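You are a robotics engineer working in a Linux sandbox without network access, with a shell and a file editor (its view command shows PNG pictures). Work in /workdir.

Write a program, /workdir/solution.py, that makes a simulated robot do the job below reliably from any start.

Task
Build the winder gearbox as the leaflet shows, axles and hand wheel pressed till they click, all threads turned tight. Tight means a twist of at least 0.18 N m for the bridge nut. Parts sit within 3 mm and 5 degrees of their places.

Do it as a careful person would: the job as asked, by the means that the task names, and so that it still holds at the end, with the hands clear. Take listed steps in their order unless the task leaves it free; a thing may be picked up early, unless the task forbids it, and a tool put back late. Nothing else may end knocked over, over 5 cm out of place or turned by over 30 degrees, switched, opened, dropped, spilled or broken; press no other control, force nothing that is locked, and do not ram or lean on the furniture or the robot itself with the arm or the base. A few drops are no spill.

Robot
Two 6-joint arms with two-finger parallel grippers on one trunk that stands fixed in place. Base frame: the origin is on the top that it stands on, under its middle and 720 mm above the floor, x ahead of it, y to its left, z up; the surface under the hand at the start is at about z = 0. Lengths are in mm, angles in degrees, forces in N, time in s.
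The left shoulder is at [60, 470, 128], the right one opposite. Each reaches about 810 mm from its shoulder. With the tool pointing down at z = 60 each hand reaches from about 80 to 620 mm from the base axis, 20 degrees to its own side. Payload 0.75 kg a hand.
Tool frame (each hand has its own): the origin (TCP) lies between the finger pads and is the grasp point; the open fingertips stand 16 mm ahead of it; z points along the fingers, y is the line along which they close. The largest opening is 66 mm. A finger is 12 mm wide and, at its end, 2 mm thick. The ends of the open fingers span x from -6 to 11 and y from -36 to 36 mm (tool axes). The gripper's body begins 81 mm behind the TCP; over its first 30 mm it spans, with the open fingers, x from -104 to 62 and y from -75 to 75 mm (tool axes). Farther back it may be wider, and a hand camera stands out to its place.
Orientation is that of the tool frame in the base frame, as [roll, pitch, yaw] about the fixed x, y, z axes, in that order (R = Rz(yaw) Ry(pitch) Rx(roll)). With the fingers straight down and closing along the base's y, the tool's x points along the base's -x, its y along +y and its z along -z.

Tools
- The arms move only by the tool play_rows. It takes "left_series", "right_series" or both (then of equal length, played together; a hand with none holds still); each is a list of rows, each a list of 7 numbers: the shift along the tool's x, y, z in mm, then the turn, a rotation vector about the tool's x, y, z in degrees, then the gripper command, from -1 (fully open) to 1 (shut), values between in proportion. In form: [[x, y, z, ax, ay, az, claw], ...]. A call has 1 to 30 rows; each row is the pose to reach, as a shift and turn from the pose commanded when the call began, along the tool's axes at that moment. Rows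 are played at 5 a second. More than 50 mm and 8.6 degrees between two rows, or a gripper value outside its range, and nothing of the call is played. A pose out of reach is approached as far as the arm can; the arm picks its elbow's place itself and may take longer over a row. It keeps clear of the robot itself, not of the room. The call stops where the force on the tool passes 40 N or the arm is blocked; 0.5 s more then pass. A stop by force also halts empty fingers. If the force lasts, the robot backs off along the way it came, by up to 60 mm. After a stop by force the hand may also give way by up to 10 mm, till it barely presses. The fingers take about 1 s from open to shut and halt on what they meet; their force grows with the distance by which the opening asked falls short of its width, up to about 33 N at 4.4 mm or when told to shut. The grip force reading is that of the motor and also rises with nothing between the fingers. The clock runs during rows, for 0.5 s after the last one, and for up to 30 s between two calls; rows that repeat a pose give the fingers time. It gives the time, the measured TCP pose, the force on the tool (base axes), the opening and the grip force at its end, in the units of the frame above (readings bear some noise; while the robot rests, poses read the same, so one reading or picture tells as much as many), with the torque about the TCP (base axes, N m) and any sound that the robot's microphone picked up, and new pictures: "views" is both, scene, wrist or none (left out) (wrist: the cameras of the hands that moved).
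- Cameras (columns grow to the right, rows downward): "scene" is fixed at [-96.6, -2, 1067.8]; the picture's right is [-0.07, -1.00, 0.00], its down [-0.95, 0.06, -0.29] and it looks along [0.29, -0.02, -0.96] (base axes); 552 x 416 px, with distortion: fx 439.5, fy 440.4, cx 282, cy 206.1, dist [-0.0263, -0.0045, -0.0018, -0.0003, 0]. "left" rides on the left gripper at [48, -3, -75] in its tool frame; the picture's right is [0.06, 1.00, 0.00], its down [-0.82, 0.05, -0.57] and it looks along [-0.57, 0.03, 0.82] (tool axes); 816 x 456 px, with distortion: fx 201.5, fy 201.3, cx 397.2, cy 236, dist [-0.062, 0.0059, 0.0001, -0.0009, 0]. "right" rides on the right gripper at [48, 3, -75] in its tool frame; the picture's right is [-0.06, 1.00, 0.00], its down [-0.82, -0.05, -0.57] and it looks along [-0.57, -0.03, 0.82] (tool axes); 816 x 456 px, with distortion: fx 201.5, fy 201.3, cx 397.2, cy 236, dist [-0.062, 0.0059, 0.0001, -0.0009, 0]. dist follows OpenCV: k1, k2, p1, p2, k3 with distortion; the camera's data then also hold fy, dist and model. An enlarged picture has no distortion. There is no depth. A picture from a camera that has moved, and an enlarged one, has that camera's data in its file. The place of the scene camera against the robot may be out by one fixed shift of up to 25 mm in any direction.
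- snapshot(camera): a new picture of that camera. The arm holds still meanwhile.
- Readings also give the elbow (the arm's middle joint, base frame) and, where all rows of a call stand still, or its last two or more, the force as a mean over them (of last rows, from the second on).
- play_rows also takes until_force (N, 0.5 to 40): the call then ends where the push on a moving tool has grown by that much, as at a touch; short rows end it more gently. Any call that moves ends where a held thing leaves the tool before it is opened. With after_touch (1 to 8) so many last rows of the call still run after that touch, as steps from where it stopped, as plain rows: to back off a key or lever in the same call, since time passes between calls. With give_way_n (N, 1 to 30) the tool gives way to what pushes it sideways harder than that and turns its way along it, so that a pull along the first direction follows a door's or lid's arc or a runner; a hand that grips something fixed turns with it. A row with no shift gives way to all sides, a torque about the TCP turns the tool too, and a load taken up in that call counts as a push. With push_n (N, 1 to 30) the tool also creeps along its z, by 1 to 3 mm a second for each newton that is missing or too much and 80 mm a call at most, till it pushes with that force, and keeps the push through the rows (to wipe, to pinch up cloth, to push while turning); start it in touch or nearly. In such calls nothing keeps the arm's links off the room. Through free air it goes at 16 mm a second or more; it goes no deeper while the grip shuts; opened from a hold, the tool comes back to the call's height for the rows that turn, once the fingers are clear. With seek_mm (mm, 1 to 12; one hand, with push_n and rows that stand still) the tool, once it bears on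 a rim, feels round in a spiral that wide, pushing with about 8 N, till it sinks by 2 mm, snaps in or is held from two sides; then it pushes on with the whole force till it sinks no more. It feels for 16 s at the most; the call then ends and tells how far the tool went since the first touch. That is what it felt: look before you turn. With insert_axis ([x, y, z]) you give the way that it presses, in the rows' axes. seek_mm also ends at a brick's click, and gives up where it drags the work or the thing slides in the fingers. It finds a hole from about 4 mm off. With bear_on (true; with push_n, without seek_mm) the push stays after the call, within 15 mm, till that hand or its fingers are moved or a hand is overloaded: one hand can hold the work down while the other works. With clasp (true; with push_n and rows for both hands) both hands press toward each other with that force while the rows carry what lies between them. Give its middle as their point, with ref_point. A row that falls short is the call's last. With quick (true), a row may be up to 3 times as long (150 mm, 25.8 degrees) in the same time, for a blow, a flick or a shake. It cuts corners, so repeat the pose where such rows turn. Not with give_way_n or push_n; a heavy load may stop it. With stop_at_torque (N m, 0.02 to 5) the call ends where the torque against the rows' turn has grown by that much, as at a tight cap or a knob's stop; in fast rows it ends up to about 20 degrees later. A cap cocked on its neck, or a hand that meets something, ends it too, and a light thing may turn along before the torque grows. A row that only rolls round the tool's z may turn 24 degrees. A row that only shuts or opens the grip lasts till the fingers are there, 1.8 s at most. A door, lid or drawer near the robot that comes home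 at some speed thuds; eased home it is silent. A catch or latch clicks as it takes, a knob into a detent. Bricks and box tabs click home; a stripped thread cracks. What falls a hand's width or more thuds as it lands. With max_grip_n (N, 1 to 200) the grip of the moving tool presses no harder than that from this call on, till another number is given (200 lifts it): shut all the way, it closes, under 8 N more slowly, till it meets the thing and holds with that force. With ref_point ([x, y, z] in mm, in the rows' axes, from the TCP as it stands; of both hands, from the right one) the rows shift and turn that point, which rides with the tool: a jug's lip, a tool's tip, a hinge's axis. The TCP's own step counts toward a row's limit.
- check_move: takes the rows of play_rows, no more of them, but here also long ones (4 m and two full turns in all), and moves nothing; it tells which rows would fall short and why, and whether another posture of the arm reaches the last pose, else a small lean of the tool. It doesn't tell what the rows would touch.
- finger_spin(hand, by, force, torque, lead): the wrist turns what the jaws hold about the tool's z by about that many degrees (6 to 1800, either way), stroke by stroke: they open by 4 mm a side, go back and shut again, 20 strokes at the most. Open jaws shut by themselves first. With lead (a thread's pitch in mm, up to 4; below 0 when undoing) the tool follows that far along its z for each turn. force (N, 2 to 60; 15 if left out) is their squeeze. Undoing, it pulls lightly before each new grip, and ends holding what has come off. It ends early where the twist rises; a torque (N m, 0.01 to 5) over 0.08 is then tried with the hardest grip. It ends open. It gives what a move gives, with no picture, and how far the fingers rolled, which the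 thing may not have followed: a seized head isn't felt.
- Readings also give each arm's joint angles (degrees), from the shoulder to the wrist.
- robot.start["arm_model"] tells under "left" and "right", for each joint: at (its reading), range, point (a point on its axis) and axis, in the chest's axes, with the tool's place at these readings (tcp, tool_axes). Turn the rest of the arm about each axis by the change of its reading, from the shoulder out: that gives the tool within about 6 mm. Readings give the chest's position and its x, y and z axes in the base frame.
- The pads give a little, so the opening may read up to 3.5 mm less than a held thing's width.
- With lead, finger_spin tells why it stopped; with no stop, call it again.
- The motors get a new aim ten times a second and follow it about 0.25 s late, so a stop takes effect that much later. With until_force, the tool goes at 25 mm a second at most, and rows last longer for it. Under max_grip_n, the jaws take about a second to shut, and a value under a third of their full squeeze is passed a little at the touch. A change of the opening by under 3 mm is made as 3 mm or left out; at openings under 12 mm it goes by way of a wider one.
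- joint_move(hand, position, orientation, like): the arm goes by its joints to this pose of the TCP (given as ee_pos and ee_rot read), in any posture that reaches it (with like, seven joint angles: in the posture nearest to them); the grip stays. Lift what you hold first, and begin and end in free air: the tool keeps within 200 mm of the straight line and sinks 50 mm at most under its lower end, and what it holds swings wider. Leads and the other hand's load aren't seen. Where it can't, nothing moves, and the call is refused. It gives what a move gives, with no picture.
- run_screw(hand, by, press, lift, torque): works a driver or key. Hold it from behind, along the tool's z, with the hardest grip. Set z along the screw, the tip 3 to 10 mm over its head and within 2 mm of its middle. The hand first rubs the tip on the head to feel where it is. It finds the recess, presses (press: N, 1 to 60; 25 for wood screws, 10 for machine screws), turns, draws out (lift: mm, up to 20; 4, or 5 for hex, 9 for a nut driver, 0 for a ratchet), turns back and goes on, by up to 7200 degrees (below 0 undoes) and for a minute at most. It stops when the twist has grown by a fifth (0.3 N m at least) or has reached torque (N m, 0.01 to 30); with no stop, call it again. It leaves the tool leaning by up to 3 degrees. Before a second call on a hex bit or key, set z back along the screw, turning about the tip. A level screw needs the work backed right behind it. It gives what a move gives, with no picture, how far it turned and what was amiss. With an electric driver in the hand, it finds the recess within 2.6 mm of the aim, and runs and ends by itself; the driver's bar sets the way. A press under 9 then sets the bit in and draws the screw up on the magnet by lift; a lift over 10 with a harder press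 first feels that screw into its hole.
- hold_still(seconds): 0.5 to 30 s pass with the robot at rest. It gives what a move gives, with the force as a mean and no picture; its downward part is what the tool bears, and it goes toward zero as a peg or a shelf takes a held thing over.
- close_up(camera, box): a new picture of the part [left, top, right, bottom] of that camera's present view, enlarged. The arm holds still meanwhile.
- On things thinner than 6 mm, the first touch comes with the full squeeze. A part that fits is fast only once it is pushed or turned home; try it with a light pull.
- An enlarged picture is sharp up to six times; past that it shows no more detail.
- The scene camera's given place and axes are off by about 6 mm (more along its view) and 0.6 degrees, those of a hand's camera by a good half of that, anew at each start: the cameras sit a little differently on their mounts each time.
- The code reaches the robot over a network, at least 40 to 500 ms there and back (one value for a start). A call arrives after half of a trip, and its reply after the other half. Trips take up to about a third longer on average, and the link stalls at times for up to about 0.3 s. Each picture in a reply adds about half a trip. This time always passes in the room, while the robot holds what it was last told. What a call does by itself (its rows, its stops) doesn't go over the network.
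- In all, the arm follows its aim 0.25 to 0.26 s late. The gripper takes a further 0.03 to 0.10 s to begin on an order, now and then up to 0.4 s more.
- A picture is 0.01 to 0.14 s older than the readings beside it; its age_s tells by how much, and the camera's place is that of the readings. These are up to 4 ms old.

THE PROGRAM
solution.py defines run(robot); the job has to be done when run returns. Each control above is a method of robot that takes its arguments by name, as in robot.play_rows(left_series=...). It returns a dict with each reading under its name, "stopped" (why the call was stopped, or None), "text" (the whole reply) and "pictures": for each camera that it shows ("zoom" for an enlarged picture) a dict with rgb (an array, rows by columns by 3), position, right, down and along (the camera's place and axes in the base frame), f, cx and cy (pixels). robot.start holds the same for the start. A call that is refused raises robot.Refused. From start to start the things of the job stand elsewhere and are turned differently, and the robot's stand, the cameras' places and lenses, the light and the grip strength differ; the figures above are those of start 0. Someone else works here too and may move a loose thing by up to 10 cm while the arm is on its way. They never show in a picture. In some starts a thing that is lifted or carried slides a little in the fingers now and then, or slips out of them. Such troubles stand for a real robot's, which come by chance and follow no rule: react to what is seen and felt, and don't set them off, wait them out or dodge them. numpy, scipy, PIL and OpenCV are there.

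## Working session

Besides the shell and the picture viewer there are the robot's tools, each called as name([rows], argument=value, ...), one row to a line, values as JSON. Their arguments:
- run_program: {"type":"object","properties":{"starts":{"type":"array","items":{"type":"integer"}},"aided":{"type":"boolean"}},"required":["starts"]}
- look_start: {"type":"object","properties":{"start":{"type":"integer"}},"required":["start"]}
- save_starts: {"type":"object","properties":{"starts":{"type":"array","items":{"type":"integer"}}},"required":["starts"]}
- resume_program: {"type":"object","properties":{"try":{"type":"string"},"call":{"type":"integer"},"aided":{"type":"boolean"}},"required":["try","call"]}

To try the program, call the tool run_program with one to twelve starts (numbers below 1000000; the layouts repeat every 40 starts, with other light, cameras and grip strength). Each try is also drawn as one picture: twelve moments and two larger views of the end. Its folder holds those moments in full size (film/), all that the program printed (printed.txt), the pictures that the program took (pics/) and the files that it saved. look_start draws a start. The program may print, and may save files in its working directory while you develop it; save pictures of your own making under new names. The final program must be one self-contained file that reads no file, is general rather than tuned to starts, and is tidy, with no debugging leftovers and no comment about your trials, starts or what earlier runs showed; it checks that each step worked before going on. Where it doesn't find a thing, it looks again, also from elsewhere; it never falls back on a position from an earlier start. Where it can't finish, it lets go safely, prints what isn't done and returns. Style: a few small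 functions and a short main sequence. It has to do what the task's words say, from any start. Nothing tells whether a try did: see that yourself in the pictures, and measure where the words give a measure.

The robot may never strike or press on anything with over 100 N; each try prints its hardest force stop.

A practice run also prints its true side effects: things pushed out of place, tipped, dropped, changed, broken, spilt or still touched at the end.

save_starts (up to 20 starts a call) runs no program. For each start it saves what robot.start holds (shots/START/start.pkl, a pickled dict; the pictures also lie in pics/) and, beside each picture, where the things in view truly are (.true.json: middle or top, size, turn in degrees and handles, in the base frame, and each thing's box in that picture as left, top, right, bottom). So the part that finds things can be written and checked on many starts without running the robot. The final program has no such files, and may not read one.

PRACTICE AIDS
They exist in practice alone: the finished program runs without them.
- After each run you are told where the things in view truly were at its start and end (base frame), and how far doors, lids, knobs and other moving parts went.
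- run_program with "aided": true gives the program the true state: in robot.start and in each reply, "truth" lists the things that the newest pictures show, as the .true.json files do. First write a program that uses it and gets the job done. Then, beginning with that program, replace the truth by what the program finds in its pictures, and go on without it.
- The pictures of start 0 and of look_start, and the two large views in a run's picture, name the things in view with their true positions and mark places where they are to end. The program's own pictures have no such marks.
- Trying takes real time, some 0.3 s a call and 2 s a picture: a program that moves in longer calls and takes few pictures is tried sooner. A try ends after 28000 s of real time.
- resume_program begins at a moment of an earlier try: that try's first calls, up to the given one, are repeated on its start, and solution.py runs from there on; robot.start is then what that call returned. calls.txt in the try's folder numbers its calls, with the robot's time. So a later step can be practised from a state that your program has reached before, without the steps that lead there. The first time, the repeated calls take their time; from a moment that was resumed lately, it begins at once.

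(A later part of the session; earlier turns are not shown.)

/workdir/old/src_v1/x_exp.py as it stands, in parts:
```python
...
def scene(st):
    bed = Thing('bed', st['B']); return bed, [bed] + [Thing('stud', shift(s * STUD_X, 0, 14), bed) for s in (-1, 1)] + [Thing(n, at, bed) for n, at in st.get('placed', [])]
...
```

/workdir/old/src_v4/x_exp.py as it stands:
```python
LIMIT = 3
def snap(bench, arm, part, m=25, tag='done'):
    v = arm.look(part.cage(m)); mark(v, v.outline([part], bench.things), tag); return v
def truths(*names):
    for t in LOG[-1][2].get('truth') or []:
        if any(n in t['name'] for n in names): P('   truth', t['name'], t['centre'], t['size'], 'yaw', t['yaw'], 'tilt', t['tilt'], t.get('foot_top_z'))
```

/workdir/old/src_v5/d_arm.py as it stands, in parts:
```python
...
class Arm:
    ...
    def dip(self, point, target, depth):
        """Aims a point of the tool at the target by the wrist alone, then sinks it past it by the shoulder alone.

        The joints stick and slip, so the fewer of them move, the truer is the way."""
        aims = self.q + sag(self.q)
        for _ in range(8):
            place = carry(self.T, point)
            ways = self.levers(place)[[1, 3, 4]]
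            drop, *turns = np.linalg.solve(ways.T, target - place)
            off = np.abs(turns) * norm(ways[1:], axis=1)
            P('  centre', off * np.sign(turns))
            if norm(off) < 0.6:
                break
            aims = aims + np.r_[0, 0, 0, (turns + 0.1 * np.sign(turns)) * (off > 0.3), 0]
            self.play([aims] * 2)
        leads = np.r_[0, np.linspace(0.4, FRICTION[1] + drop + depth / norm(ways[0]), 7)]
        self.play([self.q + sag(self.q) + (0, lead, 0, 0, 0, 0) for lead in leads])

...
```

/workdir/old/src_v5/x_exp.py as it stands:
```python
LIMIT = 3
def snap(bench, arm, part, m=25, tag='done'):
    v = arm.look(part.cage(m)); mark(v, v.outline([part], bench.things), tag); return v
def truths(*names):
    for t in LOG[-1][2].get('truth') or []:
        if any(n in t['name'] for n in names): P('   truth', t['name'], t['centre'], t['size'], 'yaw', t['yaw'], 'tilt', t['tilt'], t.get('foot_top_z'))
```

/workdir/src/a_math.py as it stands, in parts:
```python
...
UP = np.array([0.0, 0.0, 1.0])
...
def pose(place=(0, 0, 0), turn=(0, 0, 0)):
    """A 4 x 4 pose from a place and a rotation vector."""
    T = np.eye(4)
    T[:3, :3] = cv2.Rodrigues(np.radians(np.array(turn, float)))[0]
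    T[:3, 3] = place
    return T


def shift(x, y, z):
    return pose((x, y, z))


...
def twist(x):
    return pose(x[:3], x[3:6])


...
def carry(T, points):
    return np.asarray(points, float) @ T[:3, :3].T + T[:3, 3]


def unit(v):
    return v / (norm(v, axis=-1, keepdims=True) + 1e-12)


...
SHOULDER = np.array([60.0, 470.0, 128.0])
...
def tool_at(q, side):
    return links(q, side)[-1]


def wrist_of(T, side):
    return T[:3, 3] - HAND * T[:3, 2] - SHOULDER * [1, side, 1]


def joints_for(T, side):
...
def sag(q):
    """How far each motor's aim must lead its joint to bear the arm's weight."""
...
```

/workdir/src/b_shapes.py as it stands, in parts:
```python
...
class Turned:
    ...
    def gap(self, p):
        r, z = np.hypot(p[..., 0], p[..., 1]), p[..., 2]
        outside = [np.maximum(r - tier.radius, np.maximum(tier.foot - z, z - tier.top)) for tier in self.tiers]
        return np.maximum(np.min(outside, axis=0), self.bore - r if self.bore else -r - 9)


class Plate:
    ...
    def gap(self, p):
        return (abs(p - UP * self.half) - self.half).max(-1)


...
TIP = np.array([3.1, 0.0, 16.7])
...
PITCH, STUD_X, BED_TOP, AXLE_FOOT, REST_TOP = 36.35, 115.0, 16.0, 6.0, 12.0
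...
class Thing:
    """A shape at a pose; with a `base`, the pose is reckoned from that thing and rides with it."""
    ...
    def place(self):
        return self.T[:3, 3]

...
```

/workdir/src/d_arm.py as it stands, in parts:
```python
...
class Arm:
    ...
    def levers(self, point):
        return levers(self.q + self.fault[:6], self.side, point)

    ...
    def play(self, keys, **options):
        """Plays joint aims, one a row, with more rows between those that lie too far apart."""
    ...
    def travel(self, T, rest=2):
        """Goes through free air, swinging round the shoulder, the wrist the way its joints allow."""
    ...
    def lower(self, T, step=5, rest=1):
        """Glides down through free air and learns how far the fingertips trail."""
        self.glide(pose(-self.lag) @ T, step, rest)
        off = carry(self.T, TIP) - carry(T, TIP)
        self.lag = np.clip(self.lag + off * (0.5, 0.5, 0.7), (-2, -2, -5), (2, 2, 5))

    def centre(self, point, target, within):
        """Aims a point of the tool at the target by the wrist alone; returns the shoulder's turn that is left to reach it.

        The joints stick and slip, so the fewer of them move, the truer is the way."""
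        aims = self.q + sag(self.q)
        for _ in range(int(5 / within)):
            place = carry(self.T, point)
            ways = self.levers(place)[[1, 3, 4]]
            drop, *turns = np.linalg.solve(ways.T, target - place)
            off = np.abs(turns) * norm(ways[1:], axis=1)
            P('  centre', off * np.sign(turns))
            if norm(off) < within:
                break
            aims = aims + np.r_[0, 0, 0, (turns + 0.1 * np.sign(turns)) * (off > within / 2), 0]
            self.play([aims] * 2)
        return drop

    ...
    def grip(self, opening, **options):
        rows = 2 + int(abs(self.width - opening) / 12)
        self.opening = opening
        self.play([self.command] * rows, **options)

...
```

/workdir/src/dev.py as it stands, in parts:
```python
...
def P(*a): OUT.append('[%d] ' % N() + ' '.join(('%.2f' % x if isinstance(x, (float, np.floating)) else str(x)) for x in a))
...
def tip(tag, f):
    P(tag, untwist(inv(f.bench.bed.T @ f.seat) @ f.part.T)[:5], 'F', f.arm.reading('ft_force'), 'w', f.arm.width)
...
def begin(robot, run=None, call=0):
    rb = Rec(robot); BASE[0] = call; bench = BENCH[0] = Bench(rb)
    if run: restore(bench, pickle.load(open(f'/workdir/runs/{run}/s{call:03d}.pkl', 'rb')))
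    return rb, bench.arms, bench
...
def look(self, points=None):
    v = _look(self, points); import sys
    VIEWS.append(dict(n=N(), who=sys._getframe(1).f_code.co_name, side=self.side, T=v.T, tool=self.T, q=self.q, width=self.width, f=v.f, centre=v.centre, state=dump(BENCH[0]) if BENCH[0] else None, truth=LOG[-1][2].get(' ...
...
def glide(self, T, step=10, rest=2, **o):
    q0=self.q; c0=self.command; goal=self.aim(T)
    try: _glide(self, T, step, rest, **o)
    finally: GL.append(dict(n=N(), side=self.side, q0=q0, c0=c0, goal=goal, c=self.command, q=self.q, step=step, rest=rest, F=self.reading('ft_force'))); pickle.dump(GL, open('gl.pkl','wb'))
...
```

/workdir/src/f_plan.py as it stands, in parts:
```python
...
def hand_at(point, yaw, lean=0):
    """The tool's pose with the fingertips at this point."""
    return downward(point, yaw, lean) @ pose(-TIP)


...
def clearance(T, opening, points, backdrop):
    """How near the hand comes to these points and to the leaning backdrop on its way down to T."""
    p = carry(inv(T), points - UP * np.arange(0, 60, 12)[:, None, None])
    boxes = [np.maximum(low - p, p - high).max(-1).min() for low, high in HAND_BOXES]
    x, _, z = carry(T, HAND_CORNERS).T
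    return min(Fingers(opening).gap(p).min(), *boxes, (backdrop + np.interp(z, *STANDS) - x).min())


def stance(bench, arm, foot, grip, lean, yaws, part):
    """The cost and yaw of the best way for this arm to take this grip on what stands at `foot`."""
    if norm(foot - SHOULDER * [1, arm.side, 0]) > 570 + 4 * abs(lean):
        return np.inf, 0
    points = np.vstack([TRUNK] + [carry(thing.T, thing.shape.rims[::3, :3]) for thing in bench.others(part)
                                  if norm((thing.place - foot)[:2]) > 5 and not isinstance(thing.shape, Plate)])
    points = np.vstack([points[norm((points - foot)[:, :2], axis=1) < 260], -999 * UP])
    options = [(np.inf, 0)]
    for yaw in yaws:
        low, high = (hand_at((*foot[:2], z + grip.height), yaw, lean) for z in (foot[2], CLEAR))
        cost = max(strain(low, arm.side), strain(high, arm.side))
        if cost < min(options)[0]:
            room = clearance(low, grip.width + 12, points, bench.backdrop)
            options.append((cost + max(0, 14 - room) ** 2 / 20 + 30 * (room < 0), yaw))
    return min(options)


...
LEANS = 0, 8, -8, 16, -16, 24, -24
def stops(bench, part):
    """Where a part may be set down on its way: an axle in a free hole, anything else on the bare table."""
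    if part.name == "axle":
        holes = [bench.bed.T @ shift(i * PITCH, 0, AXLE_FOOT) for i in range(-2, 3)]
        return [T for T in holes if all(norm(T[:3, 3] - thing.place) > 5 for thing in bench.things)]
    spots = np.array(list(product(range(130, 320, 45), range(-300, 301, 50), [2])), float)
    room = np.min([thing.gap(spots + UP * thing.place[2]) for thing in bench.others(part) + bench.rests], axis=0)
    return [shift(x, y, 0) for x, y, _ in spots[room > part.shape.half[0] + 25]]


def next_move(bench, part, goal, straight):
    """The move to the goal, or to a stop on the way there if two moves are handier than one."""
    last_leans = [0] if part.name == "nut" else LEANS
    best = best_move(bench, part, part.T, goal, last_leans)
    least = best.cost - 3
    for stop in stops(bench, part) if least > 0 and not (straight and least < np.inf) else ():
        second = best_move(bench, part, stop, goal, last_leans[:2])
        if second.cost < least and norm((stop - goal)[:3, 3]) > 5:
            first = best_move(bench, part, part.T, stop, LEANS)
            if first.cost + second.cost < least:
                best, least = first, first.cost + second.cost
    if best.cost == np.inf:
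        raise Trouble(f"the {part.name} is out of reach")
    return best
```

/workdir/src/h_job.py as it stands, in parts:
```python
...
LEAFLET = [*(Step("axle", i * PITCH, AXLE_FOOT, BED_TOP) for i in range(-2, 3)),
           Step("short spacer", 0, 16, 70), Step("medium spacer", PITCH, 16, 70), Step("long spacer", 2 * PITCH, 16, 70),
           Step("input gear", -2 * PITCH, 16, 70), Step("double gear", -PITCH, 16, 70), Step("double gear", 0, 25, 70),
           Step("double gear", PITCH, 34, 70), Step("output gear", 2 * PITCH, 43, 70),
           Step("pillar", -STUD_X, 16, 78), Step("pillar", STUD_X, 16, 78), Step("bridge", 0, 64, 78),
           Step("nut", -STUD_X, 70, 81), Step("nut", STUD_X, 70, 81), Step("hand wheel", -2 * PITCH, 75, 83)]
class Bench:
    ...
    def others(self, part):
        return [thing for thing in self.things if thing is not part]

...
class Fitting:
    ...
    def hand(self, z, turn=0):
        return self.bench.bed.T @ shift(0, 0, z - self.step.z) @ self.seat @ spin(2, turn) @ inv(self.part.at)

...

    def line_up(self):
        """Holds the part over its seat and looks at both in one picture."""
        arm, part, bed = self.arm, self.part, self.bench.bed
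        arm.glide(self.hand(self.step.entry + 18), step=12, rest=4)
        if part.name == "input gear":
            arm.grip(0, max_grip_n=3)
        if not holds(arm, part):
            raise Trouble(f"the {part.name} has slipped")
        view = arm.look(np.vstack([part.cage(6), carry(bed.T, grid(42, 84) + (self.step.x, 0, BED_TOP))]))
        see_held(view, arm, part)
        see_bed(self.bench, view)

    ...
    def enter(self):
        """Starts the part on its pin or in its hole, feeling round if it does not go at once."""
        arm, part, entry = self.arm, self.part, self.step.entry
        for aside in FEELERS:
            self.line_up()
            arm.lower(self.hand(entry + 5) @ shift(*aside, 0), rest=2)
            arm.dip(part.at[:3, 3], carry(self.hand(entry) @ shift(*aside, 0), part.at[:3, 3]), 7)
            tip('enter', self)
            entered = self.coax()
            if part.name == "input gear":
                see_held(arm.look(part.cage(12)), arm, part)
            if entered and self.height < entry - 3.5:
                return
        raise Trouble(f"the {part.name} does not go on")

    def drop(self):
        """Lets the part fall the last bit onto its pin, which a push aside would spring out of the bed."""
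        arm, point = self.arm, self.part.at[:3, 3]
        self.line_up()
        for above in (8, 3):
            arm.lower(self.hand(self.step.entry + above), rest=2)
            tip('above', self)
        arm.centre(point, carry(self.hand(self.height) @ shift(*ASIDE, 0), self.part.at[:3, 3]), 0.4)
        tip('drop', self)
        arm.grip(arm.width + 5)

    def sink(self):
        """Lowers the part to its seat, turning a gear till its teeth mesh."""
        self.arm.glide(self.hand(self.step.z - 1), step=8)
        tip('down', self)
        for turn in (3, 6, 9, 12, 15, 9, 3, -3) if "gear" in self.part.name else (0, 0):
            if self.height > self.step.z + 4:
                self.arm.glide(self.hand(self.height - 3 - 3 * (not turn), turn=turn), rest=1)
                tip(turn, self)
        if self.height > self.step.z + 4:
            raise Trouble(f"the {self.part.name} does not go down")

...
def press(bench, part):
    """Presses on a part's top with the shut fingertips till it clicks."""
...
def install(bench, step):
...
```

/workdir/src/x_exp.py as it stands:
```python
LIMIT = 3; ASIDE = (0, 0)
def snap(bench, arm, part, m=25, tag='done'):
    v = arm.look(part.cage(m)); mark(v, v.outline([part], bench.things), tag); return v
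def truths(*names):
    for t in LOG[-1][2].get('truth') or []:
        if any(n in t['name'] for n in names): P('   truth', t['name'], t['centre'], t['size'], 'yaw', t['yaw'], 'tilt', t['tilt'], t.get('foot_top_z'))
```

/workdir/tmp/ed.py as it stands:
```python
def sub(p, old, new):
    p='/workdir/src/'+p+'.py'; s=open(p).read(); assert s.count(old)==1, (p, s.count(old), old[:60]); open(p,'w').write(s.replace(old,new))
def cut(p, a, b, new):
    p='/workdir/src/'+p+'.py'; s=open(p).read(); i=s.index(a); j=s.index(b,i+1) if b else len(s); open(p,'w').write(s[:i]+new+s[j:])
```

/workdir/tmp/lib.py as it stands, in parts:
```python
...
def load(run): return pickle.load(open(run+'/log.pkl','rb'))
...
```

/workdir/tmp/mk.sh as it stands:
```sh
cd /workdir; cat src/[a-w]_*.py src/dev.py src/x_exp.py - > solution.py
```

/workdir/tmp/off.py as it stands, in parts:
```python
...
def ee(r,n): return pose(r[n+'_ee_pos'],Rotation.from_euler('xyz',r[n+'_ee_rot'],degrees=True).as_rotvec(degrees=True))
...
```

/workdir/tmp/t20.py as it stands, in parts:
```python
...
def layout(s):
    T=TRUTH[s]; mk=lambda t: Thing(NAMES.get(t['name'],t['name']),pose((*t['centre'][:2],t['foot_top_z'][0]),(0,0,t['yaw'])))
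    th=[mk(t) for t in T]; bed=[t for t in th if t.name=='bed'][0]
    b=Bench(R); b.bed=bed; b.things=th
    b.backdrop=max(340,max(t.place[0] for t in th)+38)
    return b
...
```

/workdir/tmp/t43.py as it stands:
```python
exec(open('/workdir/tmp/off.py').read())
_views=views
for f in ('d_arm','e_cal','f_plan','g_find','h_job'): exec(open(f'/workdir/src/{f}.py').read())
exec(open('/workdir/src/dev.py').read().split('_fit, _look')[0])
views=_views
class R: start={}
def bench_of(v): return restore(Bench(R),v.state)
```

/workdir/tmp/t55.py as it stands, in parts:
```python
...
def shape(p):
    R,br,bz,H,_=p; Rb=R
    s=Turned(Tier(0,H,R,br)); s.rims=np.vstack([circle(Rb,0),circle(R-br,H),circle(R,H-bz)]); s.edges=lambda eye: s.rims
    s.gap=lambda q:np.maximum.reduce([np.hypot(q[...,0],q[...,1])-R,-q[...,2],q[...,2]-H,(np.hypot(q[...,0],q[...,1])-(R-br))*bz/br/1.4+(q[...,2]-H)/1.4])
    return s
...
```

resume_program(try="040_start12", call=750, aided=true)

```text
start 12: the program ran to its end; ended at 1451 s after 46 calls; force stops 0; side effects: none; picture: runs/041_start12/film.png
truly, at the start (base frame, mm): gearbox bed middle [203.0, 41.0, 39.0], turned -93.0 degrees; short spacer middle [227.0, 352.0, 4.0], turned -31.0 degrees; medium spacer middle [185.0, 319.0, 9.0], turned -103.0 degrees; long spacer middle [279.0, 286.0, 13.0], turned -163.0 degrees; input gear middle [115.0, -162.0, 34.0], turned 7.0 degrees; double gear middle [256.0, -194.0, 9.0], turned -90.0 degrees; double gear middle [341.0, -147.0, 9.0], turned 163.0 degrees; double gear middle [92.0, -233.0, 9.0], turned 129.0 degrees; output gear middle [296.0, -334.0, 10.0], turned 96.0 degrees; pillar middle [255.0, 319.0, 24.0], turned 118.0 degrees; pillar middle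 [125.0, 371.0, 24.0], turned 141.0 degrees; gearbox bridge middle [319.0, 32.0, 15.0], turned -74.0 degrees; gear axle middle [336.0, 380.0, 38.0], turned -90.0 degrees; gear axle middle [336.0, 342.0, 38.0], turned -90.0 degrees; gear axle middle [336.0, 304.0, 38.0], turned -90.0 degrees; gear axle middle [335.0, 266.0, 38.0], turned -90.0 degrees
truly, at the end (base frame, mm): gearbox bed middle [196.0, 51.0, 39.0], turned -93.0 degrees; long spacer middle [192.0, -22.0, 29.0], turned 166.0 degrees; input gear middle [200.0, 123.0, 50.0], turned -3.0 degrees; double gear middle [196.0, 51.0, 33.0], turned -72.0 degrees; double gear middle [198.0, 87.0, 25.0], turned -167.0 degrees; double gear middle [194.0, 15.0, 42.0], turned 122.0 degrees; output gear middle [192.0, -22.0, 53.0], turned 142.0 degrees; pillar middle [203.0, 166.0, 40.0], turned 89.0 degrees; pillar middle [189.0, -64.0, 40.0], turned -87.0 degrees; gearbox bridge middle [196.0, 51.0, 67.0], turned -94.0 degrees; gear axle middle [198.0, 87.0, 38.0], turned -121.0 degrees; gear axle middle [196.0, 51.0, 38.0], turned -120.0 degrees; gear axle middle [194.0, 15.0, 38.0], turned -115.0 degrees; bridge nut middle [203.0, 166.0, 77.0], turned -17.0 degrees; bridge nut middle [189.0, -64.0, 77.0], turned 48.0 degrees; hand wheel middle [200.0, 123.0, 83.0], turned 75.0 degrees
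```

```bash
cd /workdir; grep -v "fit " runs/041_start12/out.txt | cut -c1-150; ls runs/041_start12/m*done*
```

```text
[750] move hand wheel [ 175.47 -150.85    0.  ] 3.88 right (16, 255, 255) True
[758] gripped 40.60 [ 0.4  -1.81  6.28]
[760] ===== held t 1398.30
[763] held 0.24 0.71 [ 0.47 -0.57 -0.14] [-1.64 -0.21 -1.34]
[763]   bed 0.92
[764] above [-0.16  0.87 18.25 -0.1   0.32] F [-5.4, -22.1, -4.9] w 40.60
[765] above [-0.15  0.88  8.86 -0.21  0.27] F [1.7, 11.4, 4.0] w 40.60
[765]   centre [-0.6  -0.29]
[766]   centre [-0.67  0.2 ]
[767]   centre [-0.59 -0.24]
[768]   centre [0.74 1.2 ]
[769]   centre [ 0.39 -2.17]
[770] heard: pop
[770]   centre [0.26 2.48]
[771]   centre [-0.52  0.22]
[772]   centre [-0.89 -0.13]
[773]   centre [-0.45 -1.95]
[774]   centre [ 1.41 -1.41]
[775]   centre [0.77 2.22]
[776]   centre [-0.95 -0.24]
[777] drop [-0.3  -0.12  3.87 -0.27  0.39] F [-2.9, -3.8, -1.3] w 40.60
[782]   bed 0.87
[782] seated 0.81
[783] press hand wheel -72.70 left 105
[786]   bed 0.90
[788]   centre [0.5  0.05]
[793] heard: snap
[793] click 1 16 [-0.4, 0.8, 19.9] [-0.09 -0.97 -0.53]
[796] DONE
[796] ===== end t 1450.50
runs/041_start12/m783_done.jpg
runs/041_start12/m796_done.jpg
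```

```bash
cd /workdir && cat > tmp/t58.py <<'EOF'
exec(open('/workdir/tmp/off.py').read())
run,base,a,b,nm=sys.argv[1],int(sys.argv[2]),int(sys.argv[3]),int(sys.argv[4]),sys.argv[5]; side=1 if nm=='left' else -1
L=pickle.load(open(f'/workdir/runs/{run}/log.pkl','rb'))
np.set_printoptions(precision=2,formatter={'float':lambda x:'%6.2f'%x})
q0=None
for n in range(a,b+1):
    c,k,r=L[n-base]
    if c!='play_rows': continue
    q=joints_for(ee(r,nm),side); J=np.array(r[nm+'_joint angles'])
    row=np.array(k[nm+'_series'][-1][:6])
    if q0 is not None:
        cmd=joints_for(tool_at(q0,side)@twist(row),side)-q0
        print(n,len(k[nm+'_series']),'dcmd',cmd,'dq',q-q0,'dJ',(J-J0)[[0,1,3,4,5,6]],'%.1f'%(r['time']-t0))
    q0,J0,t0=q,J,r['time']
print(q0,norm(wrist_of(tool_at(q0,side),side)))
EOF
python3 tmp/t58.py 041_start12 750 764 777 right
```

```text
765 3 dcmd [ -0.05  -0.65   2.74  -0.40  -1.78  -0.38] dq [ -0.01   0.07   1.65   0.01  -1.62  -0.34] dJ [  0.00   0.00   1.70   0.00  -1.70  -0.30] 1.2
766 2 dcmd [  0.01  -0.12   0.18   0.21  -0.53   0.14] dq [  0.01  -0.09   0.17  -0.02  -0.28   0.02] dJ [  0.00   0.00   0.10   0.00  -0.20   0.00] 1.0
767 2 dcmd [  0.00  -0.00   0.00  -0.28   0.00   0.00] dq [ -0.01  -0.02   0.06   0.01   0.06  -0.01] dJ [  0.00   0.00   0.00   0.10   0.10  -0.10] 1.0
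768 2 dcmd [  0.00  -0.00   0.00  -0.26  -0.16  -0.00] dq [ -0.02   0.09   0.05  -0.31  -0.42  -0.01] dJ [  0.00   0.00   0.20  -0.30  -0.60   0.00] 1.0
769 2 dcmd [  0.00   0.00   0.00   0.30   0.41  -0.00] dq [  0.01  -0.09   0.18   0.07   0.70  -0.02] dJ [  0.00  -0.10   0.10   0.10   0.80   0.00] 1.0
770 2 dcmd [  0.00   0.00  -0.00   0.20  -0.66   0.00] dq [ -0.02   0.09  -0.05   0.08  -1.15   0.07] dJ [ -0.10   0.00   0.20   0.10  -1.30   0.00] 1.0
771 2 dcmd [  0.00   0.00   0.00   0.17   0.74  -0.00] dq [  0.02  -0.01   0.14   0.15   0.46  -0.03] dJ [  0.00   0.00   0.10   0.10   0.50   0.00] 0.9
772 2 dcmd [  0.00  -0.00   0.00  -0.24   0.16   0.00] dq [ -0.00  -0.13   0.34   0.10  -0.22  -0.03] dJ [  0.00  -0.10   0.30   0.10  -0.20   0.00] 1.0
773 2 dcmd [  0.00   0.00   0.00  -0.34  -0.00   0.01] dq [ -0.02   0.05  -0.13  -0.05   0.59  -0.01] dJ [  0.00   0.00   0.00   0.00   0.50   0.00] 1.1
774 2 dcmd [  0.00  -0.00   0.00  -0.22  -0.60   0.00] dq [ -0.01  -0.03   0.08  -0.48  -0.21  -0.05] dJ [  0.00   0.00   0.00  -0.60  -0.20   0.00] 1.0
775 2 dcmd [  0.00  -0.00   0.00   0.47  -0.46  -0.00] dq [  0.03  -0.11   0.32   0.08  -1.22   0.12] dJ [  0.00   0.00   0.10   0.20  -1.00   0.00] 1.0
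776 2 dcmd [  0.00  -0.00   0.00   0.31   0.67  -0.01] dq [ -0.03  -0.01   0.31   0.53   0.36   0.00] dJ [  0.00   0.00   0.30   0.50   0.30   0.10] 0.9
777 2 dcmd [  0.00   0.00   0.00  -0.36  -0.16   0.01] dq [ -0.02   0.05  -0.15  -0.05   0.30  -0.11] dJ [  0.00   0.00   0.00  -0.10   0.30   0.00] 1.0
[ 77.93  45.36  45.86  -1.70  71.95   4.86] 578.6029224815375
```

```bash
cd /workdir && python3 - <<'EOF'
exec(open('tmp/ed.py').read())
sub('f_plan','last_leans = [0] if part.name == "nut" else LEANS','last_leans = [0] if part.name in ("nut", "hand wheel") else LEANS')
cut('h_job','        for above in (8, 3):','        tip(\'drop\'','''        arm.lower(self.hand(self.step.entry + 6), step=3, rest=2)
        tip('above', self)
        arm.centre(point, carry(self.hand(self.height) @ shift(*ASIDE, 0), point), 0.4)
''')
EOF
sed -i 's/print(s,\(.*\)join(out))/print(s,\1join(out),flush=True)/' tmp/t20.py; (OMP_NUM_THREADS=1 OPENBLAS_NUM_THREADS=1 nohup python3 tmp/t20.py > tmp/t20.out 2>&1 &) 
cat > tmp/wheel.sh <<'XEOF'
sh /workdir/tmp/mk.sh <<EOF
@guarded
def run(robot):
    global LIMIT, ASIDE; LIMIT = 0; ASIDE = $1
    rb, arms, bench = begin(robot, '040_start12', 750)
    bench.rests = [Thing('rest', pose((315.5, 32.3, 0), (0, 0, -75)))]
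    install(bench, LEAFLET[-1]); snap(bench, arms[0], bench.things[-1]); press(bench, bench.things[-1]); snap(bench, arms[0], bench.things[-1]); P('DONE')
EOF
XEOF
sh tmp/wheel.sh "(1.0, 0)"; python3 -c "
import pickle,numpy as np
T=pickle.load(open('tmp/allt.pkl','rb'))
for s in T:
    b=[t for t in T[s] if t['name']=='gearbox bed'][0]; a=np.radians(b['yaw']); p=np.array(b['centre'][:2])-72.7*np.array([np.cos(a),np.sin(a)])
    print(s,b['yaw'],*[int(np.hypot(np.linalg.norm(p-(60,470*k)),170)) for k in (1,-1)],end=' | ')
"
```

```text
0 -102.0 434 624 | 1 -91.0 521 597 | 2 -88.0 488 615 | 3 144.0 695 380 | 4 86.0 608 470 | 5 -103.0 474 632 | 6 90.0 540 488 | 7 -96.0 586 540 | 8 -91.0 499 601 | 9 -87.0 427 641 | 10 56.0 613 420 | 11 -95.0 465 618 | 12 -93.0 421 625 | 13 -90.0 411 633 | 14 69.0 609 447 | 15 -91.0 475 605 | 16 -90.0 500 606 | 17 71.0 629 435 | 18 -92.0 475 643 | 19 -87.0 488 578 | 20 -90.0 584 520 | 21 -148.0 648 413 | 22 -72.0 432 646 | 23 -140.0 554 510 | 24 -100.0 619 434 | 25 -93.0 459 618 | 26 97.0 626 457 | 27 -99.0 444 635 | 28 -87.0 504 586 | 29 -87.0 499 593 | 30 -93.0 496 615 | 31 -85.0 503 609 | 32 102.0 553 515 | 33 -85.0 508 594 | 34 -85.0 520 577 | 35 -91.0 493 613 | 36 -37.0 477 548 | 37 -92.0 508 612 | 38 -9.0 583 425 | 39 83.0 608 398 | 
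```

resume_program(try="040_start12", call=750)

```text
start 12: the program ran to its end; ended at 1454 s after 51 calls; force stops 0; side effects: none; picture: runs/042_start12/film.png
truly, at the start (base frame, mm): gearbox bed middle [203.0, 41.0, 39.0], turned -93.0 degrees; short spacer middle [227.0, 352.0, 4.0], turned -31.0 degrees; medium spacer middle [185.0, 319.0, 9.0], turned -103.0 degrees; long spacer middle [279.0, 286.0, 13.0], turned -163.0 degrees; input gear middle [115.0, -162.0, 34.0], turned 7.0 degrees; double gear middle [256.0, -194.0, 9.0], turned -90.0 degrees; double gear middle [341.0, -147.0, 9.0], turned 163.0 degrees; double gear middle [92.0, -233.0, 9.0], turned 129.0 degrees; output gear middle [296.0, -334.0, 10.0], turned 96.0 degrees; pillar middle [255.0, 319.0, 24.0], turned 118.0 degrees; pillar middle [125.0, 371.0, 24.0], turned 141.0 degrees; gearbox bridge middle [319.0, 32.0, 15.0], turned -74.0 degrees; gear axle middle [336.0, 380.0, 38.0], turned -90.0 degrees; gear axle middle [336.0, 342.0, 38.0], turned -90.0 degrees; gear axle middle [336.0, 304.0, 38.0], turned -90.0 degrees; gear axle middle [335.0, 266.0, 38.0], turned -90.0 degrees
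truly, at the end (base frame, mm): gearbox bed middle [196.0, 51.0, 39.0], turned -93.0 degrees; long spacer middle [192.0, -22.0, 29.0], turned 166.0 degrees; input gear middle [200.0, 123.0, 50.0], turned -5.0 degrees; double gear middle [196.0, 51.0, 33.0], turned -72.0 degrees; double gear middle [198.0, 87.0, 25.0], turned -168.0 degrees; double gear middle [194.0, 15.0, 42.0], turned 122.0 degrees; output gear middle [192.0, -22.0, 53.0], turned 142.0 degrees; pillar middle [203.0, 166.0, 40.0], turned 89.0 degrees; pillar middle [189.0, -64.0, 40.0], turned -87.0 degrees; gearbox bridge middle [196.0, 51.0, 67.0], turned -94.0 degrees; gear axle middle [198.0, 87.0, 38.0], turned -121.0 degrees; gear axle middle [196.0, 51.0, 38.0], turned -120.0 degrees; gear axle middle [194.0, 14.0, 38.0], turned -115.0 degrees; gear axle middle [191.0, -22.0, 38.0], turned -113.0 degrees; bridge nut middle [203.0, 166.0, 77.0], turned -17.0 degrees; bridge nut middle [189.0, -64.0, 77.0], turned 48.0 degrees
```

```bash
cd /workdir; grep -v "fit " runs/042_start12/out.txt | cut -c1-130; cat tmp/t20.out
```

```text
[750] move hand wheel [ 175.47 -150.85    0.  ] 45.89 left (24, 135, 135) False
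[757] gripped 40.60 [-0.67  0.25  8.32]
[762] held 1.01 1.01 [-0.02 -0.06  0.01] [-0.05 -0.06 -0.03]
[767] move hand wheel [220. 300.   0.] 0.00 left (0, 135, 105) True
[773] gripped 40.60 [0.6  0.78 6.01]
[775] ===== held t 1421.80
[778] held 0.95 0.95 [-0.   -0.02  0.01] [-0.48  0.09 -0.42]
[778]   bed 0.92
[779] above [ 2.4  -1.88 16.84 -0.01 -0.3 ] F [-4.5, 6.8, -0.4] w 40.60
[779]   centre [0.06 4.04]
[780]   centre [-0.12  0.75]
[781]   centre [-0.11 -1.21]
[782]   centre [-0.1  1.2]
[783]   centre [-0.29 -0.25]
[783] drop [-0.68  1.07 17.21  0.56  0.55] F [3.2, -6.7, 0.0] w 40.60
[784] heard: pop
[788]   bed 0.86
[788] seated 0.84
[789] press hand wheel -72.70 left 105
[791]   bed 0.90
[793]   centre [ 0.22 -0.4 ]
[798] heard: snap
[798] click 1 16 [-1.3, 6.4, 19.1] [-0.22 -0.03 -0.38]
[801] DONE
[801] ===== end t 1454.10
0 10s ax l-8:4 | ax l0:4 | ax l0:3 | ax l0:3 | in r0:1 l0:0 | pi l8:3 | br l0:7
1 12s ax l24:4 | ax l16:3 | me l0:0 r0:0 | lo r16:3 | in r16:3 | pi l0:2 r0:0 | br r8:48
2 18s ax l24:4 | ax l24:4 | ax l0:3 | lo l0:0 r0:0 | in r24:4 | pi l0:0 r0:0 | br r8:10
3 16s ax l16:3 r0:0 | ax l16:3 r0:0 | ax l24:4 | ax l24:4 | ax l16:3 | sh l0:0 r0:1 | me l0:0 r0:1 | pi l0:0 r0:0 | br r-16:5
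4 13s ax l24:4 | ax l24:4 | ax l0:3 | ax l0:3 | ou r8:4 | pi l0:0 r0:0 | br l0:9
5 19s ax l16:3 | ax l0:4 | ax l0:3 | in r0:0 l0:0 | do r-8:3 | pi l0:0 r0:0 | br r16:3
6 5s ou r16:5 | br l0:46
7 3s ax l16:4 r0:0 | ax l16:3 r0:0 | ax l24:4 | ax l16:3 | ax l16:4 | br r-8:46
8 24s ax l24:4 | ax l24:4 | ax l0:4 | lo l0:0 r0:0 | in r16:3 | do r-16:5 | pi l0:0 r0:0
9 7s in r24:5 | do r8:3 | pi l8:3 | br r24:46
10 8s ax l24:4 | ax l24:4 | ax l24:4 | pi l0:0 r0:0 | br r0:9
11 10s in r0:0 l0:0 | pi l0:0 r0:0
12 25s ax l16:3 | ax l16:3 | ax l16:3 | in r24:4 | pi l-16:11
13 5s ax l-8:3 | ax l-8:4 | ax l0:4 | ax l0:3 | in r24:4 | do r8:3
14 8s ax l24:4 | ax l24:4 | ax l16:4 | pi l0:0 r0:0 | br r0:47
15 5s ax l16:3 | in r24:4 | br l16:3
16 18s ax l24:4 | ax l24:4 | ax l0:4 | lo l0:0 r0:0 | in r0:0 l0:0 | pi l0:0 r0:0 | br r8:10
17 6s ax l0:0 r0:0 | ax l16:3 | pi l0:0 r0:0 | br l24:46 l0:2
```

```bash
cd /workdir && sh tmp/mk.sh <<'EOF'
@guarded
def run(robot):
    rb, arms, bench = begin(robot, '040_start12', 750)
    A = arms[0]; A.travel(hand_at((200, 123, 135), 105), rest=4)
    base = A.q + sag(A.q); p0 = carry(A.T, TIP); e3, e4, e5 = np.eye(6)[3:]
    W = A.levers(p0); ax = np.array([unit(W[3]), unit(W[4]), UP])
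    def off(): return ax @ (carry(A.T, TIP) - p0)
    def series(tag, seqs):
        o = []
        for s in seqs: A.play([base + x for x in s]); o.append(off())
        P(tag, '\n', np.array(o).T)
    series('hold', [[0 * e4] * 2] * 3)
    series('pitch back&return', [[-1.2 * e4, -1.2 * e4, a * e4, a * e4] for a in (0.2, 0.2, 0.2, 0.25, 0.3, 0.35, 0.4, 0.4, 0.3, 0.2)])
    series('pitch back&ramp', [[-1.2 * e4, -1.2 * e4, -0.6 * e4, -0.2 * e4, a * e4, a * e4] for a in (0.2, 0.2, 0.2, 0.3, 0.4, 0.3)])
    series('pitch steps', [[a * e4] * 2 for a in np.r_[np.arange(0.36, 1.0, 0.06), np.arange(0.9, 0.1, -0.08)]])
    series('fore steps', [[a * e3 + 0.2 * e4] * 2 for a in np.arange(0.08, 0.8, 0.08)])
    p0 = A.T[:3, 3]
    def off(): return ax @ (A.T[:3, 3] - p0)
    series('roll', [[a * e5 + 0.72 * e3 + 0.2 * e4] * 2 for a in (10, -10, 20, 15, 0)])
    for _ in range(3): A.look(); A.play([A.command]); P(off())
EOF
```

```text
(no output)
```

resume_program(try="040_start12", call=750)

```text
start 12: the program ran to its end; ended at 1441 s after 54 calls; force stops 0; side effects: none; picture: runs/043_start12/film.png
truly, at the start (base frame, mm): gearbox bed middle [203.0, 41.0, 39.0], turned -93.0 degrees; short spacer middle [227.0, 352.0, 4.0], turned -31.0 degrees; medium spacer middle [185.0, 319.0, 9.0], turned -103.0 degrees; long spacer middle [279.0, 286.0, 13.0], turned -163.0 degrees; input gear middle [115.0, -162.0, 34.0], turned 7.0 degrees; double gear middle [256.0, -194.0, 9.0], turned -90.0 degrees; double gear middle [341.0, -147.0, 9.0], turned 163.0 degrees; double gear middle [92.0, -233.0, 9.0], turned 129.0 degrees; output gear middle [296.0, -334.0, 10.0], turned 96.0 degrees; pillar middle [255.0, 319.0, 24.0], turned 118.0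 degrees; pillar middle [125.0, 371.0, 24.0], turned 141.0 degrees; gearbox bridge middle [319.0, 32.0, 15.0], turned -74.0 degrees; gear axle middle [336.0, 380.0, 38.0], turned -90.0 degrees; gear axle middle [336.0, 342.0, 38.0], turned -90.0 degrees; gear axle middle [336.0, 304.0, 38.0], turned -90.0 degrees; gear axle middle [335.0, 266.0, 38.0], turned -90.0 degrees
truly, at the end (base frame, mm): gearbox bed middle [196.0, 51.0, 39.0], turned -93.0 degrees; long spacer middle [192.0, -22.0, 29.0], turned 166.0 degrees; input gear middle [200.0, 124.0, 50.0], turned -4.0 degrees; double gear middle [196.0, 51.0, 33.0], turned -72.0 degrees; double gear middle [198.0, 87.0, 25.0], turned -166.0 degrees; double gear middle [194.0, 15.0, 42.0], turned 122.0 degrees; output gear middle [192.0, -22.0, 53.0], turned 142.0 degrees; pillar middle [203.0, 166.0, 40.0], turned 89.0 degrees; pillar middle [189.0, -64.0, 40.0], turned -87.0 degrees; gearbox bridge middle [196.0, 51.0, 67.0], turned -94.0 degrees; gear axle middle [198.0, 87.0, 38.0], turned -121.0 degrees; gear axle middle [196.0, 51.0, 38.0], turned -120.0 degrees; gear axle middle [194.0, 15.0, 38.0], turned -115.0 degrees; gear axle middle [191.0, -22.0, 38.0], turned -113.0 degrees; bridge nut middle [203.0, 166.0, 77.0], turned -17.0 degrees; bridge nut middle [189.0, -64.0, 77.0], turned 48.0 degrees
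```

```bash
cd /workdir; cat runs/043_start12/out.txt; tail -n +19 tmp/t20.out
```

```text
[755] hold 
 [[-0.07 -0.11 -0.02]
 [ 0.64  0.55  0.51]
 [ 0.32  0.52  0.62]]
[765] pitch back&return 
 [[-0.01  0.12  0.05  0.07  0.15  0.14  0.19 -0.02  0.09  0.06]
 [ 0.25 -0.05  0.95 -0.73 -0.54 -0.29 -0.42  1.3  -0.16 -0.5 ]
 [ 0.11  0.11  0.63  0.59  0.59  0.6   0.8   0.82  0.9   0.69]]
[771] pitch back&ramp 
 [[0.16 0.14 0.18 0.39 0.17 0.17]
 [0.85 0.25 0.34 1.79 0.6  0.6 ]
 [0.61 0.4  0.5  0.92 0.9  1.  ]]
[792] pitch steps 
 [[0.16 0.16 0.19 0.19 0.21 0.31 0.22 0.4  0.45 0.46 0.46 0.46 0.39 0.39 0.39 0.39 0.41 0.38 0.43 0.23 0.27]
 [0.85 0.85 0.92 0.92 1.87 2.4  2.44 3.18 3.05 3.05 3.05 3.05 2.59 2.59 2.59 2.59 2.94 2.84 2.71 0.2  0.29]
 [1.01 1.01 1.   1.   1.12 1.13 1.23 0.95 1.05 1.25 1.25 1.25 1.43 1.43 1.43 1.53 1.64 1.64 1.74 1.68 1.68]]
[801] fore steps 
 [[0.26 0.26 0.31 0.31 0.31 0.4  2.04 2.02 2.1 ]
 [0.55 0.55 0.39 0.39 0.39 0.35 1.43 1.11 1.05]
 [1.79 1.89 1.88 1.98 1.98 1.98 2.14 2.14 2.23]]
[803] REFUSED play_rows row 1 steps farther than a row can; nothing moved
[803] [[a * e5 + 0.72 * e3 + 0.2 * e4] * 2 for a in (10, -10, 20, 15, 0)])
    ~~~~~~^^^^^^^^^^^^^^^^^^^^^^^^^^^^^^^^^^^^^^^^^^^^^^^^^^^^^^^^^^^^^^^^^^^^^^^^^^^^^
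  File "solution.py", line 1444, in series
    for s in seqs: A.play([base + x for x in s]); o.append(off())
                   ~~~~~~^^^^^^^^^^^^^^^^^^^^^^^
  File "solution.py", line 505, in play
    reply = self.call("play_rows", **{self.name + "_series": rows}, views="none", **options)
  File "solution.py", line 456, in call
    reply = getattr(self.robot, control)(**arguments)
  File "solution.py", line 1362, in f
    try: r = getattr(s.r, n)(**k)
             ~~~~~~~~~~~~~~~^^^^^
           ~~~~~~~~~~~~^^
Refused: row 1 steps farther than a row can; nothing moved

[803] ===== end t 1440.50
18 22s ax l24:4 | ax l24:4 | ax l0:3 | lo l8:3 | in r0:0 l0:0 | do r16:3 | do r-8:3 | pi l0:0 r0:0 | br l16:4
19 9s ax l24:4 | ax l24:4 | ax l0:4 | lo r16:3 | pi l0:0 r0:0
20 17s ax l16:3 r0:0 | ax l16:3 r0:0 | ax l24:5 | ax l16:3 | ax l16:3 | sh l0:0 r0:0 | me l0:0 r0:0 | lo l0:0 r0:0 | pi l0:2 r0:0
21 14s ax l24:5 r0:0 | ax l24:5 r0:0 | ax l24:5 r0:0 | ax l24:6 | ax l24:5 | sh l0:1 r0:0 | lo l0:0 r0:0 | pi l0:0 r0:0 | br r0:9
22 20s ax l24:4 | ax l0:3 | ax l0:3 | ax l0:3 | in r0:0 l0:0 | do r24:4 | do r-8:4 | pi l0:0 r0:0 | br r8:7
23 20s ax l16:3 | ax l16:3 | ax l16:3 | ax l0:3 | me l0:0 r0:0 | lo l0:0 r0:0 | pi l0:0 r0:0 | br r-8:11
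24 13s ax l16:4 r0:0 | ax l24:4 r0:0 | ax l24:4 r0:0 | ax l24:5 | ax l16:4 | sh l0:0 r0:0 | lo l0:0 r0:0 | pi l0:0 r0:0 | br r-24:15
25 21s in r24:4 | do r-16:5 | pi l0:0 r0:0 | br l0:43
26 8s ax l24:4 | ax l24:4 | ax l0:4 | pi l0:0 r0:0 | br l0:4
27 18s ax l-8:4 | ax l0:4 | ax l0:3 | ax l0:3 | in r0:1 l0:0 | do r16:3 | pi l0:0 r0:0 | br l8:43
28 9s ax l0:0 r0:0 | ax l16:3 | me l16:3 | lo l-8:1 r0:0 | br r16:3
29 16s ax l24:4 | ax l8:3 | lo l0:0 r0:0 | in r24:4 | pi l0:0 r0:0 | br r8:46
30 16s ax l24:4 | ax l24:4 | ax l16:3 | ax l0:3 | lo l0:0 r0:0 | in r0:0 l0:0 | pi l0:0 r0:0 | br l16:6
```

```bash
cd /workdir && tail -n +32 tmp/t20.out; ls shots/1/pics; python3 - <<'EOF'
import cv2,glob,numpy as np,pickle
T=pickle.load(open('tmp/allt.pkl','rb')); ims=[]
for s in (1,6,7,9,14,17):
    im=cv2.imread(glob.glob(f'shots/{s}/pics/*scene.png')[0])[0:300]; cv2.putText(im,str(s),(5,290),0,1,(0,255,255),2); ims.append(im)
    print(s,[(t['centre'][:2],t['yaw']) for t in T[s] if 'bridge' in t['name']],max(t['centre'][0] for t in T[s]))
cv2.imwrite('tmp/a.png',np.vstack([np.hstack(ims[:3]),np.hstack(ims[3:])]))
EOF
```

```text
31 19s ax l24:4 | ax l24:5 | ax l24:4 | me l8:3 | lo l0:0 r0:0 | in r0:0 l0:0 | pi l0:0 r0:0 | br r8:11
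32 9s ax l0:4 | ax l0:3 | ax l0:3 | do r0:0 l0:0 | ou r0:0 l0:0 | pi l16:3 | br l-8:13
000_left.json
000_left.png
000_left.true.json
000_right.json
000_right.png
000_right.true.json
000_scene.json
000_scene.png
000_scene.true.json
1 [([400.0, -10.0], -90.0)] 400.0
6 [([350.0, 40.0], -90.0)] 350.0
7 [([403.0, -128.0], -88.0)] 403.0
9 [([343.0, -59.0], -95.0)] 343.0
14 [([382.0, -58.0], -91.0)] 382.0
17 [([393.0, 2.0], -84.0)] 393.0
```

View /workdir/tmp/a.png

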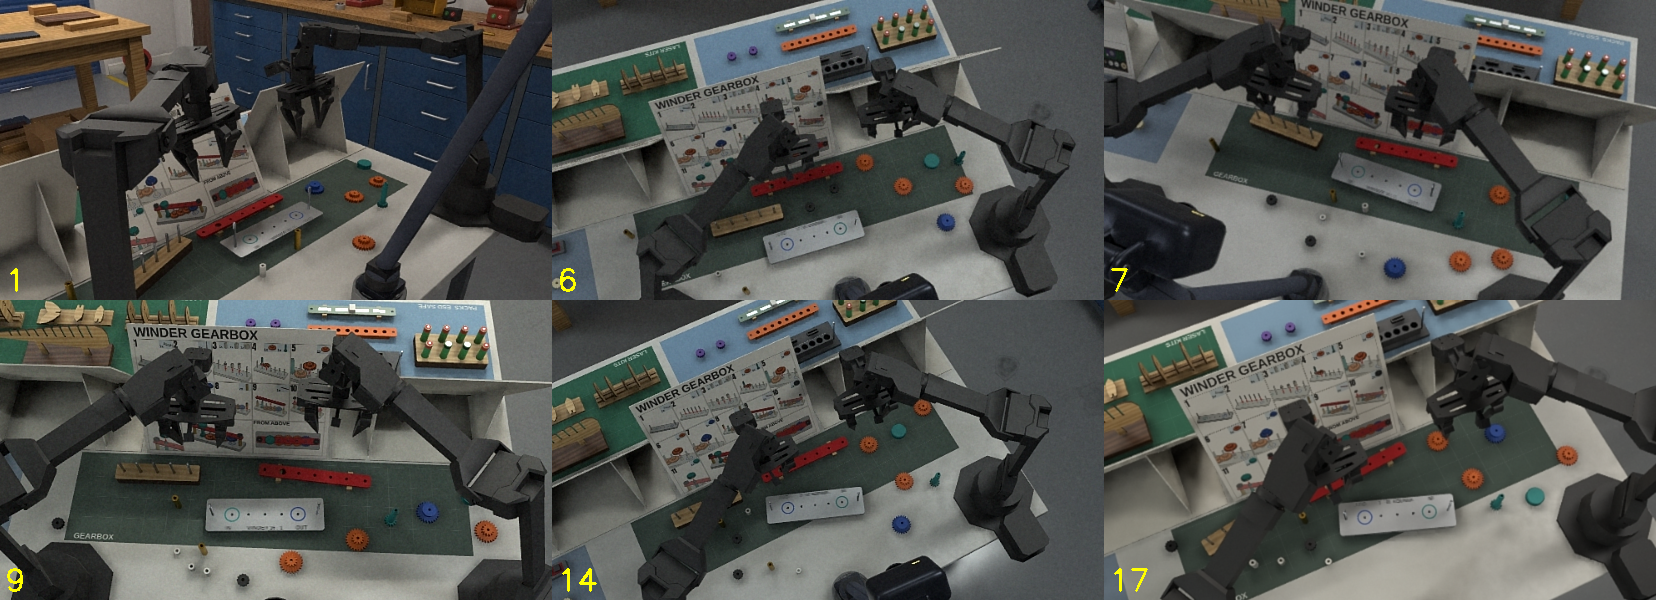

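```bash
cd /workdir && pkill -f t20.py; python3 - <<'EOF'
exec(open('tmp/ed.py').read())
sub('f_plan','room = clearance(low, grip.width + 12, points, bench.backdrop)','room = clearance(low, grip.width + 12, points, bench.backdrop + 20 * (part.name == "bridge"))')
cut('f_plan','    spots = np.array(list(product','def next_move(','''    spots = np.array(list(product(range(95, 320, 20), range(-300, 301, 25), [2])), float)
    room = np.min([thing.gap(spots + UP * thing.place[2]) for thing in bench.others(part) + bench.rests], axis=0)
    spots = sorted(spots[room > part.shape.half[0] + 16], key=lambda spot: norm(abs(spot) - SHOULDER * [1, -1, 0]))
    return [shift(x, y, 0) for x, y, _ in spots[:40]]


''')
sub('f_plan','''    last_leans = [0] if part.name in ("nut", "hand wheel") else LEANS
''','''    last_leans = [0] if part.name == "nut" else LEANS
''')
sub('f_plan','    least = best.cost - 3\n','    least = best.cost - {"hand wheel": 1, "bridge": 99}.get(part.name, 3)\n')
cut('h_job','    def drop(self):','    def sink(self):','''    def drop(self):
        """Lets the part fall the last bit onto its pin, which a push aside would spring out of the bed."""
        arm, entry = self.arm, self.step.entry
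        self.line_up(18)
        self.line_up(7)
        for _ in range(8):
            if not 2 < self.height - entry < 5:
                arm.glide(pose(UP * np.clip(entry + 3.5 - self.height, -2, 2)) @ arm.T, step=1)
            point = self.part.at[:3, 3]
            arm.centre(point, carry(self.hand(self.height) @ shift(*ASIDE, 0), point), 0.35)
            tip('drop', self)
            if self.height - entry < 6 and norm(carry(inv(self.bench.bed.T @ self.seat), self.part.place)[:2] - ASIDE) < 0.4:
                break
        arm.grip(arm.width + 5)

''')
sub('h_job','''    def line_up(self):''','''    def line_up(self, above):''')
sub('h_job','arm.glide(self.hand(self.step.entry + 18), step=12, rest=4)','arm.glide(self.hand(self.step.entry + above), step=12, rest=4)')
sub('h_job','''            self.line_up()
''','''            self.line_up(18)
''')
sub('d_arm','for _ in range(int(5 / within)):','for _ in range(8):')
EOF
cat > tmp/t59.py <<'EOF'
exec(open('/workdir/tmp/t20.py').read().split("if __name__")[0])
for s in range(40):
    b=layout(s); out=[]; t0=time.time()
    br=[t for t in b.things if t.name=='bridge']; b.rests=[Thing('rest',t.T@shift(0,0,-12)) for t in br]
    if br:
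        m=next_move(b,br[0],b.bed.T@shift(0,0,64),False); out.append('br %s%d:%.0f'%(m.arm.name[0],m.lean,m.cost))
    b.things=[b.bed]+[Thing('pillar',shift(x,0,16),b.bed) for x in (-115,115)]+[Thing('bridge',shift(0,0,64),b.bed)]
    for name,x,z,at in (('nut',-115,70,(200,280)),('nut',115,70,(200,280)),('hand wheel',-2*PITCH,75,(250,-300))):
        p=Thing(name,shift(*at,0)); b.things.append(p); goal=b.bed.T@shift(x,0,z); o=name[:2]
        try:
            for k in range(2):
                m=next_move(b,p,goal,k>0); o+=' %s%d:%.0f'%(m.arm.name[0],m.lean,m.cost); p.at=m.goal
                if m.goal is goal: break
                o+='@%d,%d'%tuple(m.goal[:2,3])
            out.append(o)
        except Trouble: out.append(o+' FAIL')
        p.base,p.at=b.bed,shift(x,0,z)
    print(s,'%.0fs'%(time.time()-t0),' | '.join(out),flush=True)
EOF
(OMP_NUM_THREADS=1 OPENBLAS_NUM_THREADS=1 nohup python3 tmp/t59.py > tmp/t59.out 2>&1 &) ; sh tmp/wheel.sh "np.zeros(2)"
```

```text
(no output)
```

resume_program(try="040_start12", call=750)

```text
start 12: the program ran to its end; ended at 1479 s after 65 calls; force stops 0; side effects: none; picture: runs/044_start12/film.png
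truly, at the start (base frame, mm): gearbox bed middle [203.0, 41.0, 39.0], turned -93.0 degrees; short spacer middle [227.0, 352.0, 4.0], turned -31.0 degrees; medium spacer middle [185.0, 319.0, 9.0], turned -103.0 degrees; long spacer middle [279.0, 286.0, 13.0], turned -163.0 degrees; input gear middle [115.0, -162.0, 34.0], turned 7.0 degrees; double gear middle [256.0, -194.0, 9.0], turned -90.0 degrees; double gear middle [341.0, -147.0, 9.0], turned 163.0 degrees; double gear middle [92.0, -233.0, 9.0], turned 129.0 degrees; output gear middle [296.0, -334.0, 10.0], turned 96.0 degrees; pillar middle [255.0, 319.0, 24.0], turned 118.0 degrees; pillar middle [125.0, 371.0, 24.0], turned 141.0 degrees; gearbox bridge middle [319.0, 32.0, 15.0], turned -74.0 degrees; gear axle middle [336.0, 380.0, 38.0], turned -90.0 degrees; gear axle middle [336.0, 342.0, 38.0], turned -90.0 degrees; gear axle middle [336.0, 304.0, 38.0], turned -90.0 degrees; gear axle middle [335.0, 266.0, 38.0], turned -90.0 degrees
truly, at the end (base frame, mm): gearbox bed middle [196.0, 51.0, 39.0], turned -93.0 degrees; long spacer middle [192.0, -22.0, 29.0], turned 166.0 degrees; input gear middle [201.0, 123.0, 50.0], turned -5.0 degrees; double gear middle [196.0, 51.0, 33.0], turned -72.0 degrees; double gear middle [198.0, 87.0, 25.0], turned -167.0 degrees; double gear middle [194.0, 15.0, 42.0], turned 122.0 degrees; output gear middle [192.0, -22.0, 53.0], turned 142.0 degrees; pillar middle [203.0, 166.0, 40.0], turned 89.0 degrees; pillar middle [189.0, -64.0, 40.0], turned -87.0 degrees; gearbox bridge middle [196.0, 51.0, 67.0], turned -94.0 degrees; gear axle middle [198.0, 87.0, 38.0], turned -121.0 degrees; gear axle middle [196.0, 51.0, 38.0], turned -120.0 degrees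; gear axle middle [194.0, 15.0, 38.0], turned -115.0 degrees; gear axle middle [191.0, -22.0, 38.0], turned -113.0 degrees; bridge nut middle [203.0, 166.0, 77.0], turned -17.0 degrees; bridge nut middle [189.0, -64.0, 77.0], turned 48.0 degrees
```

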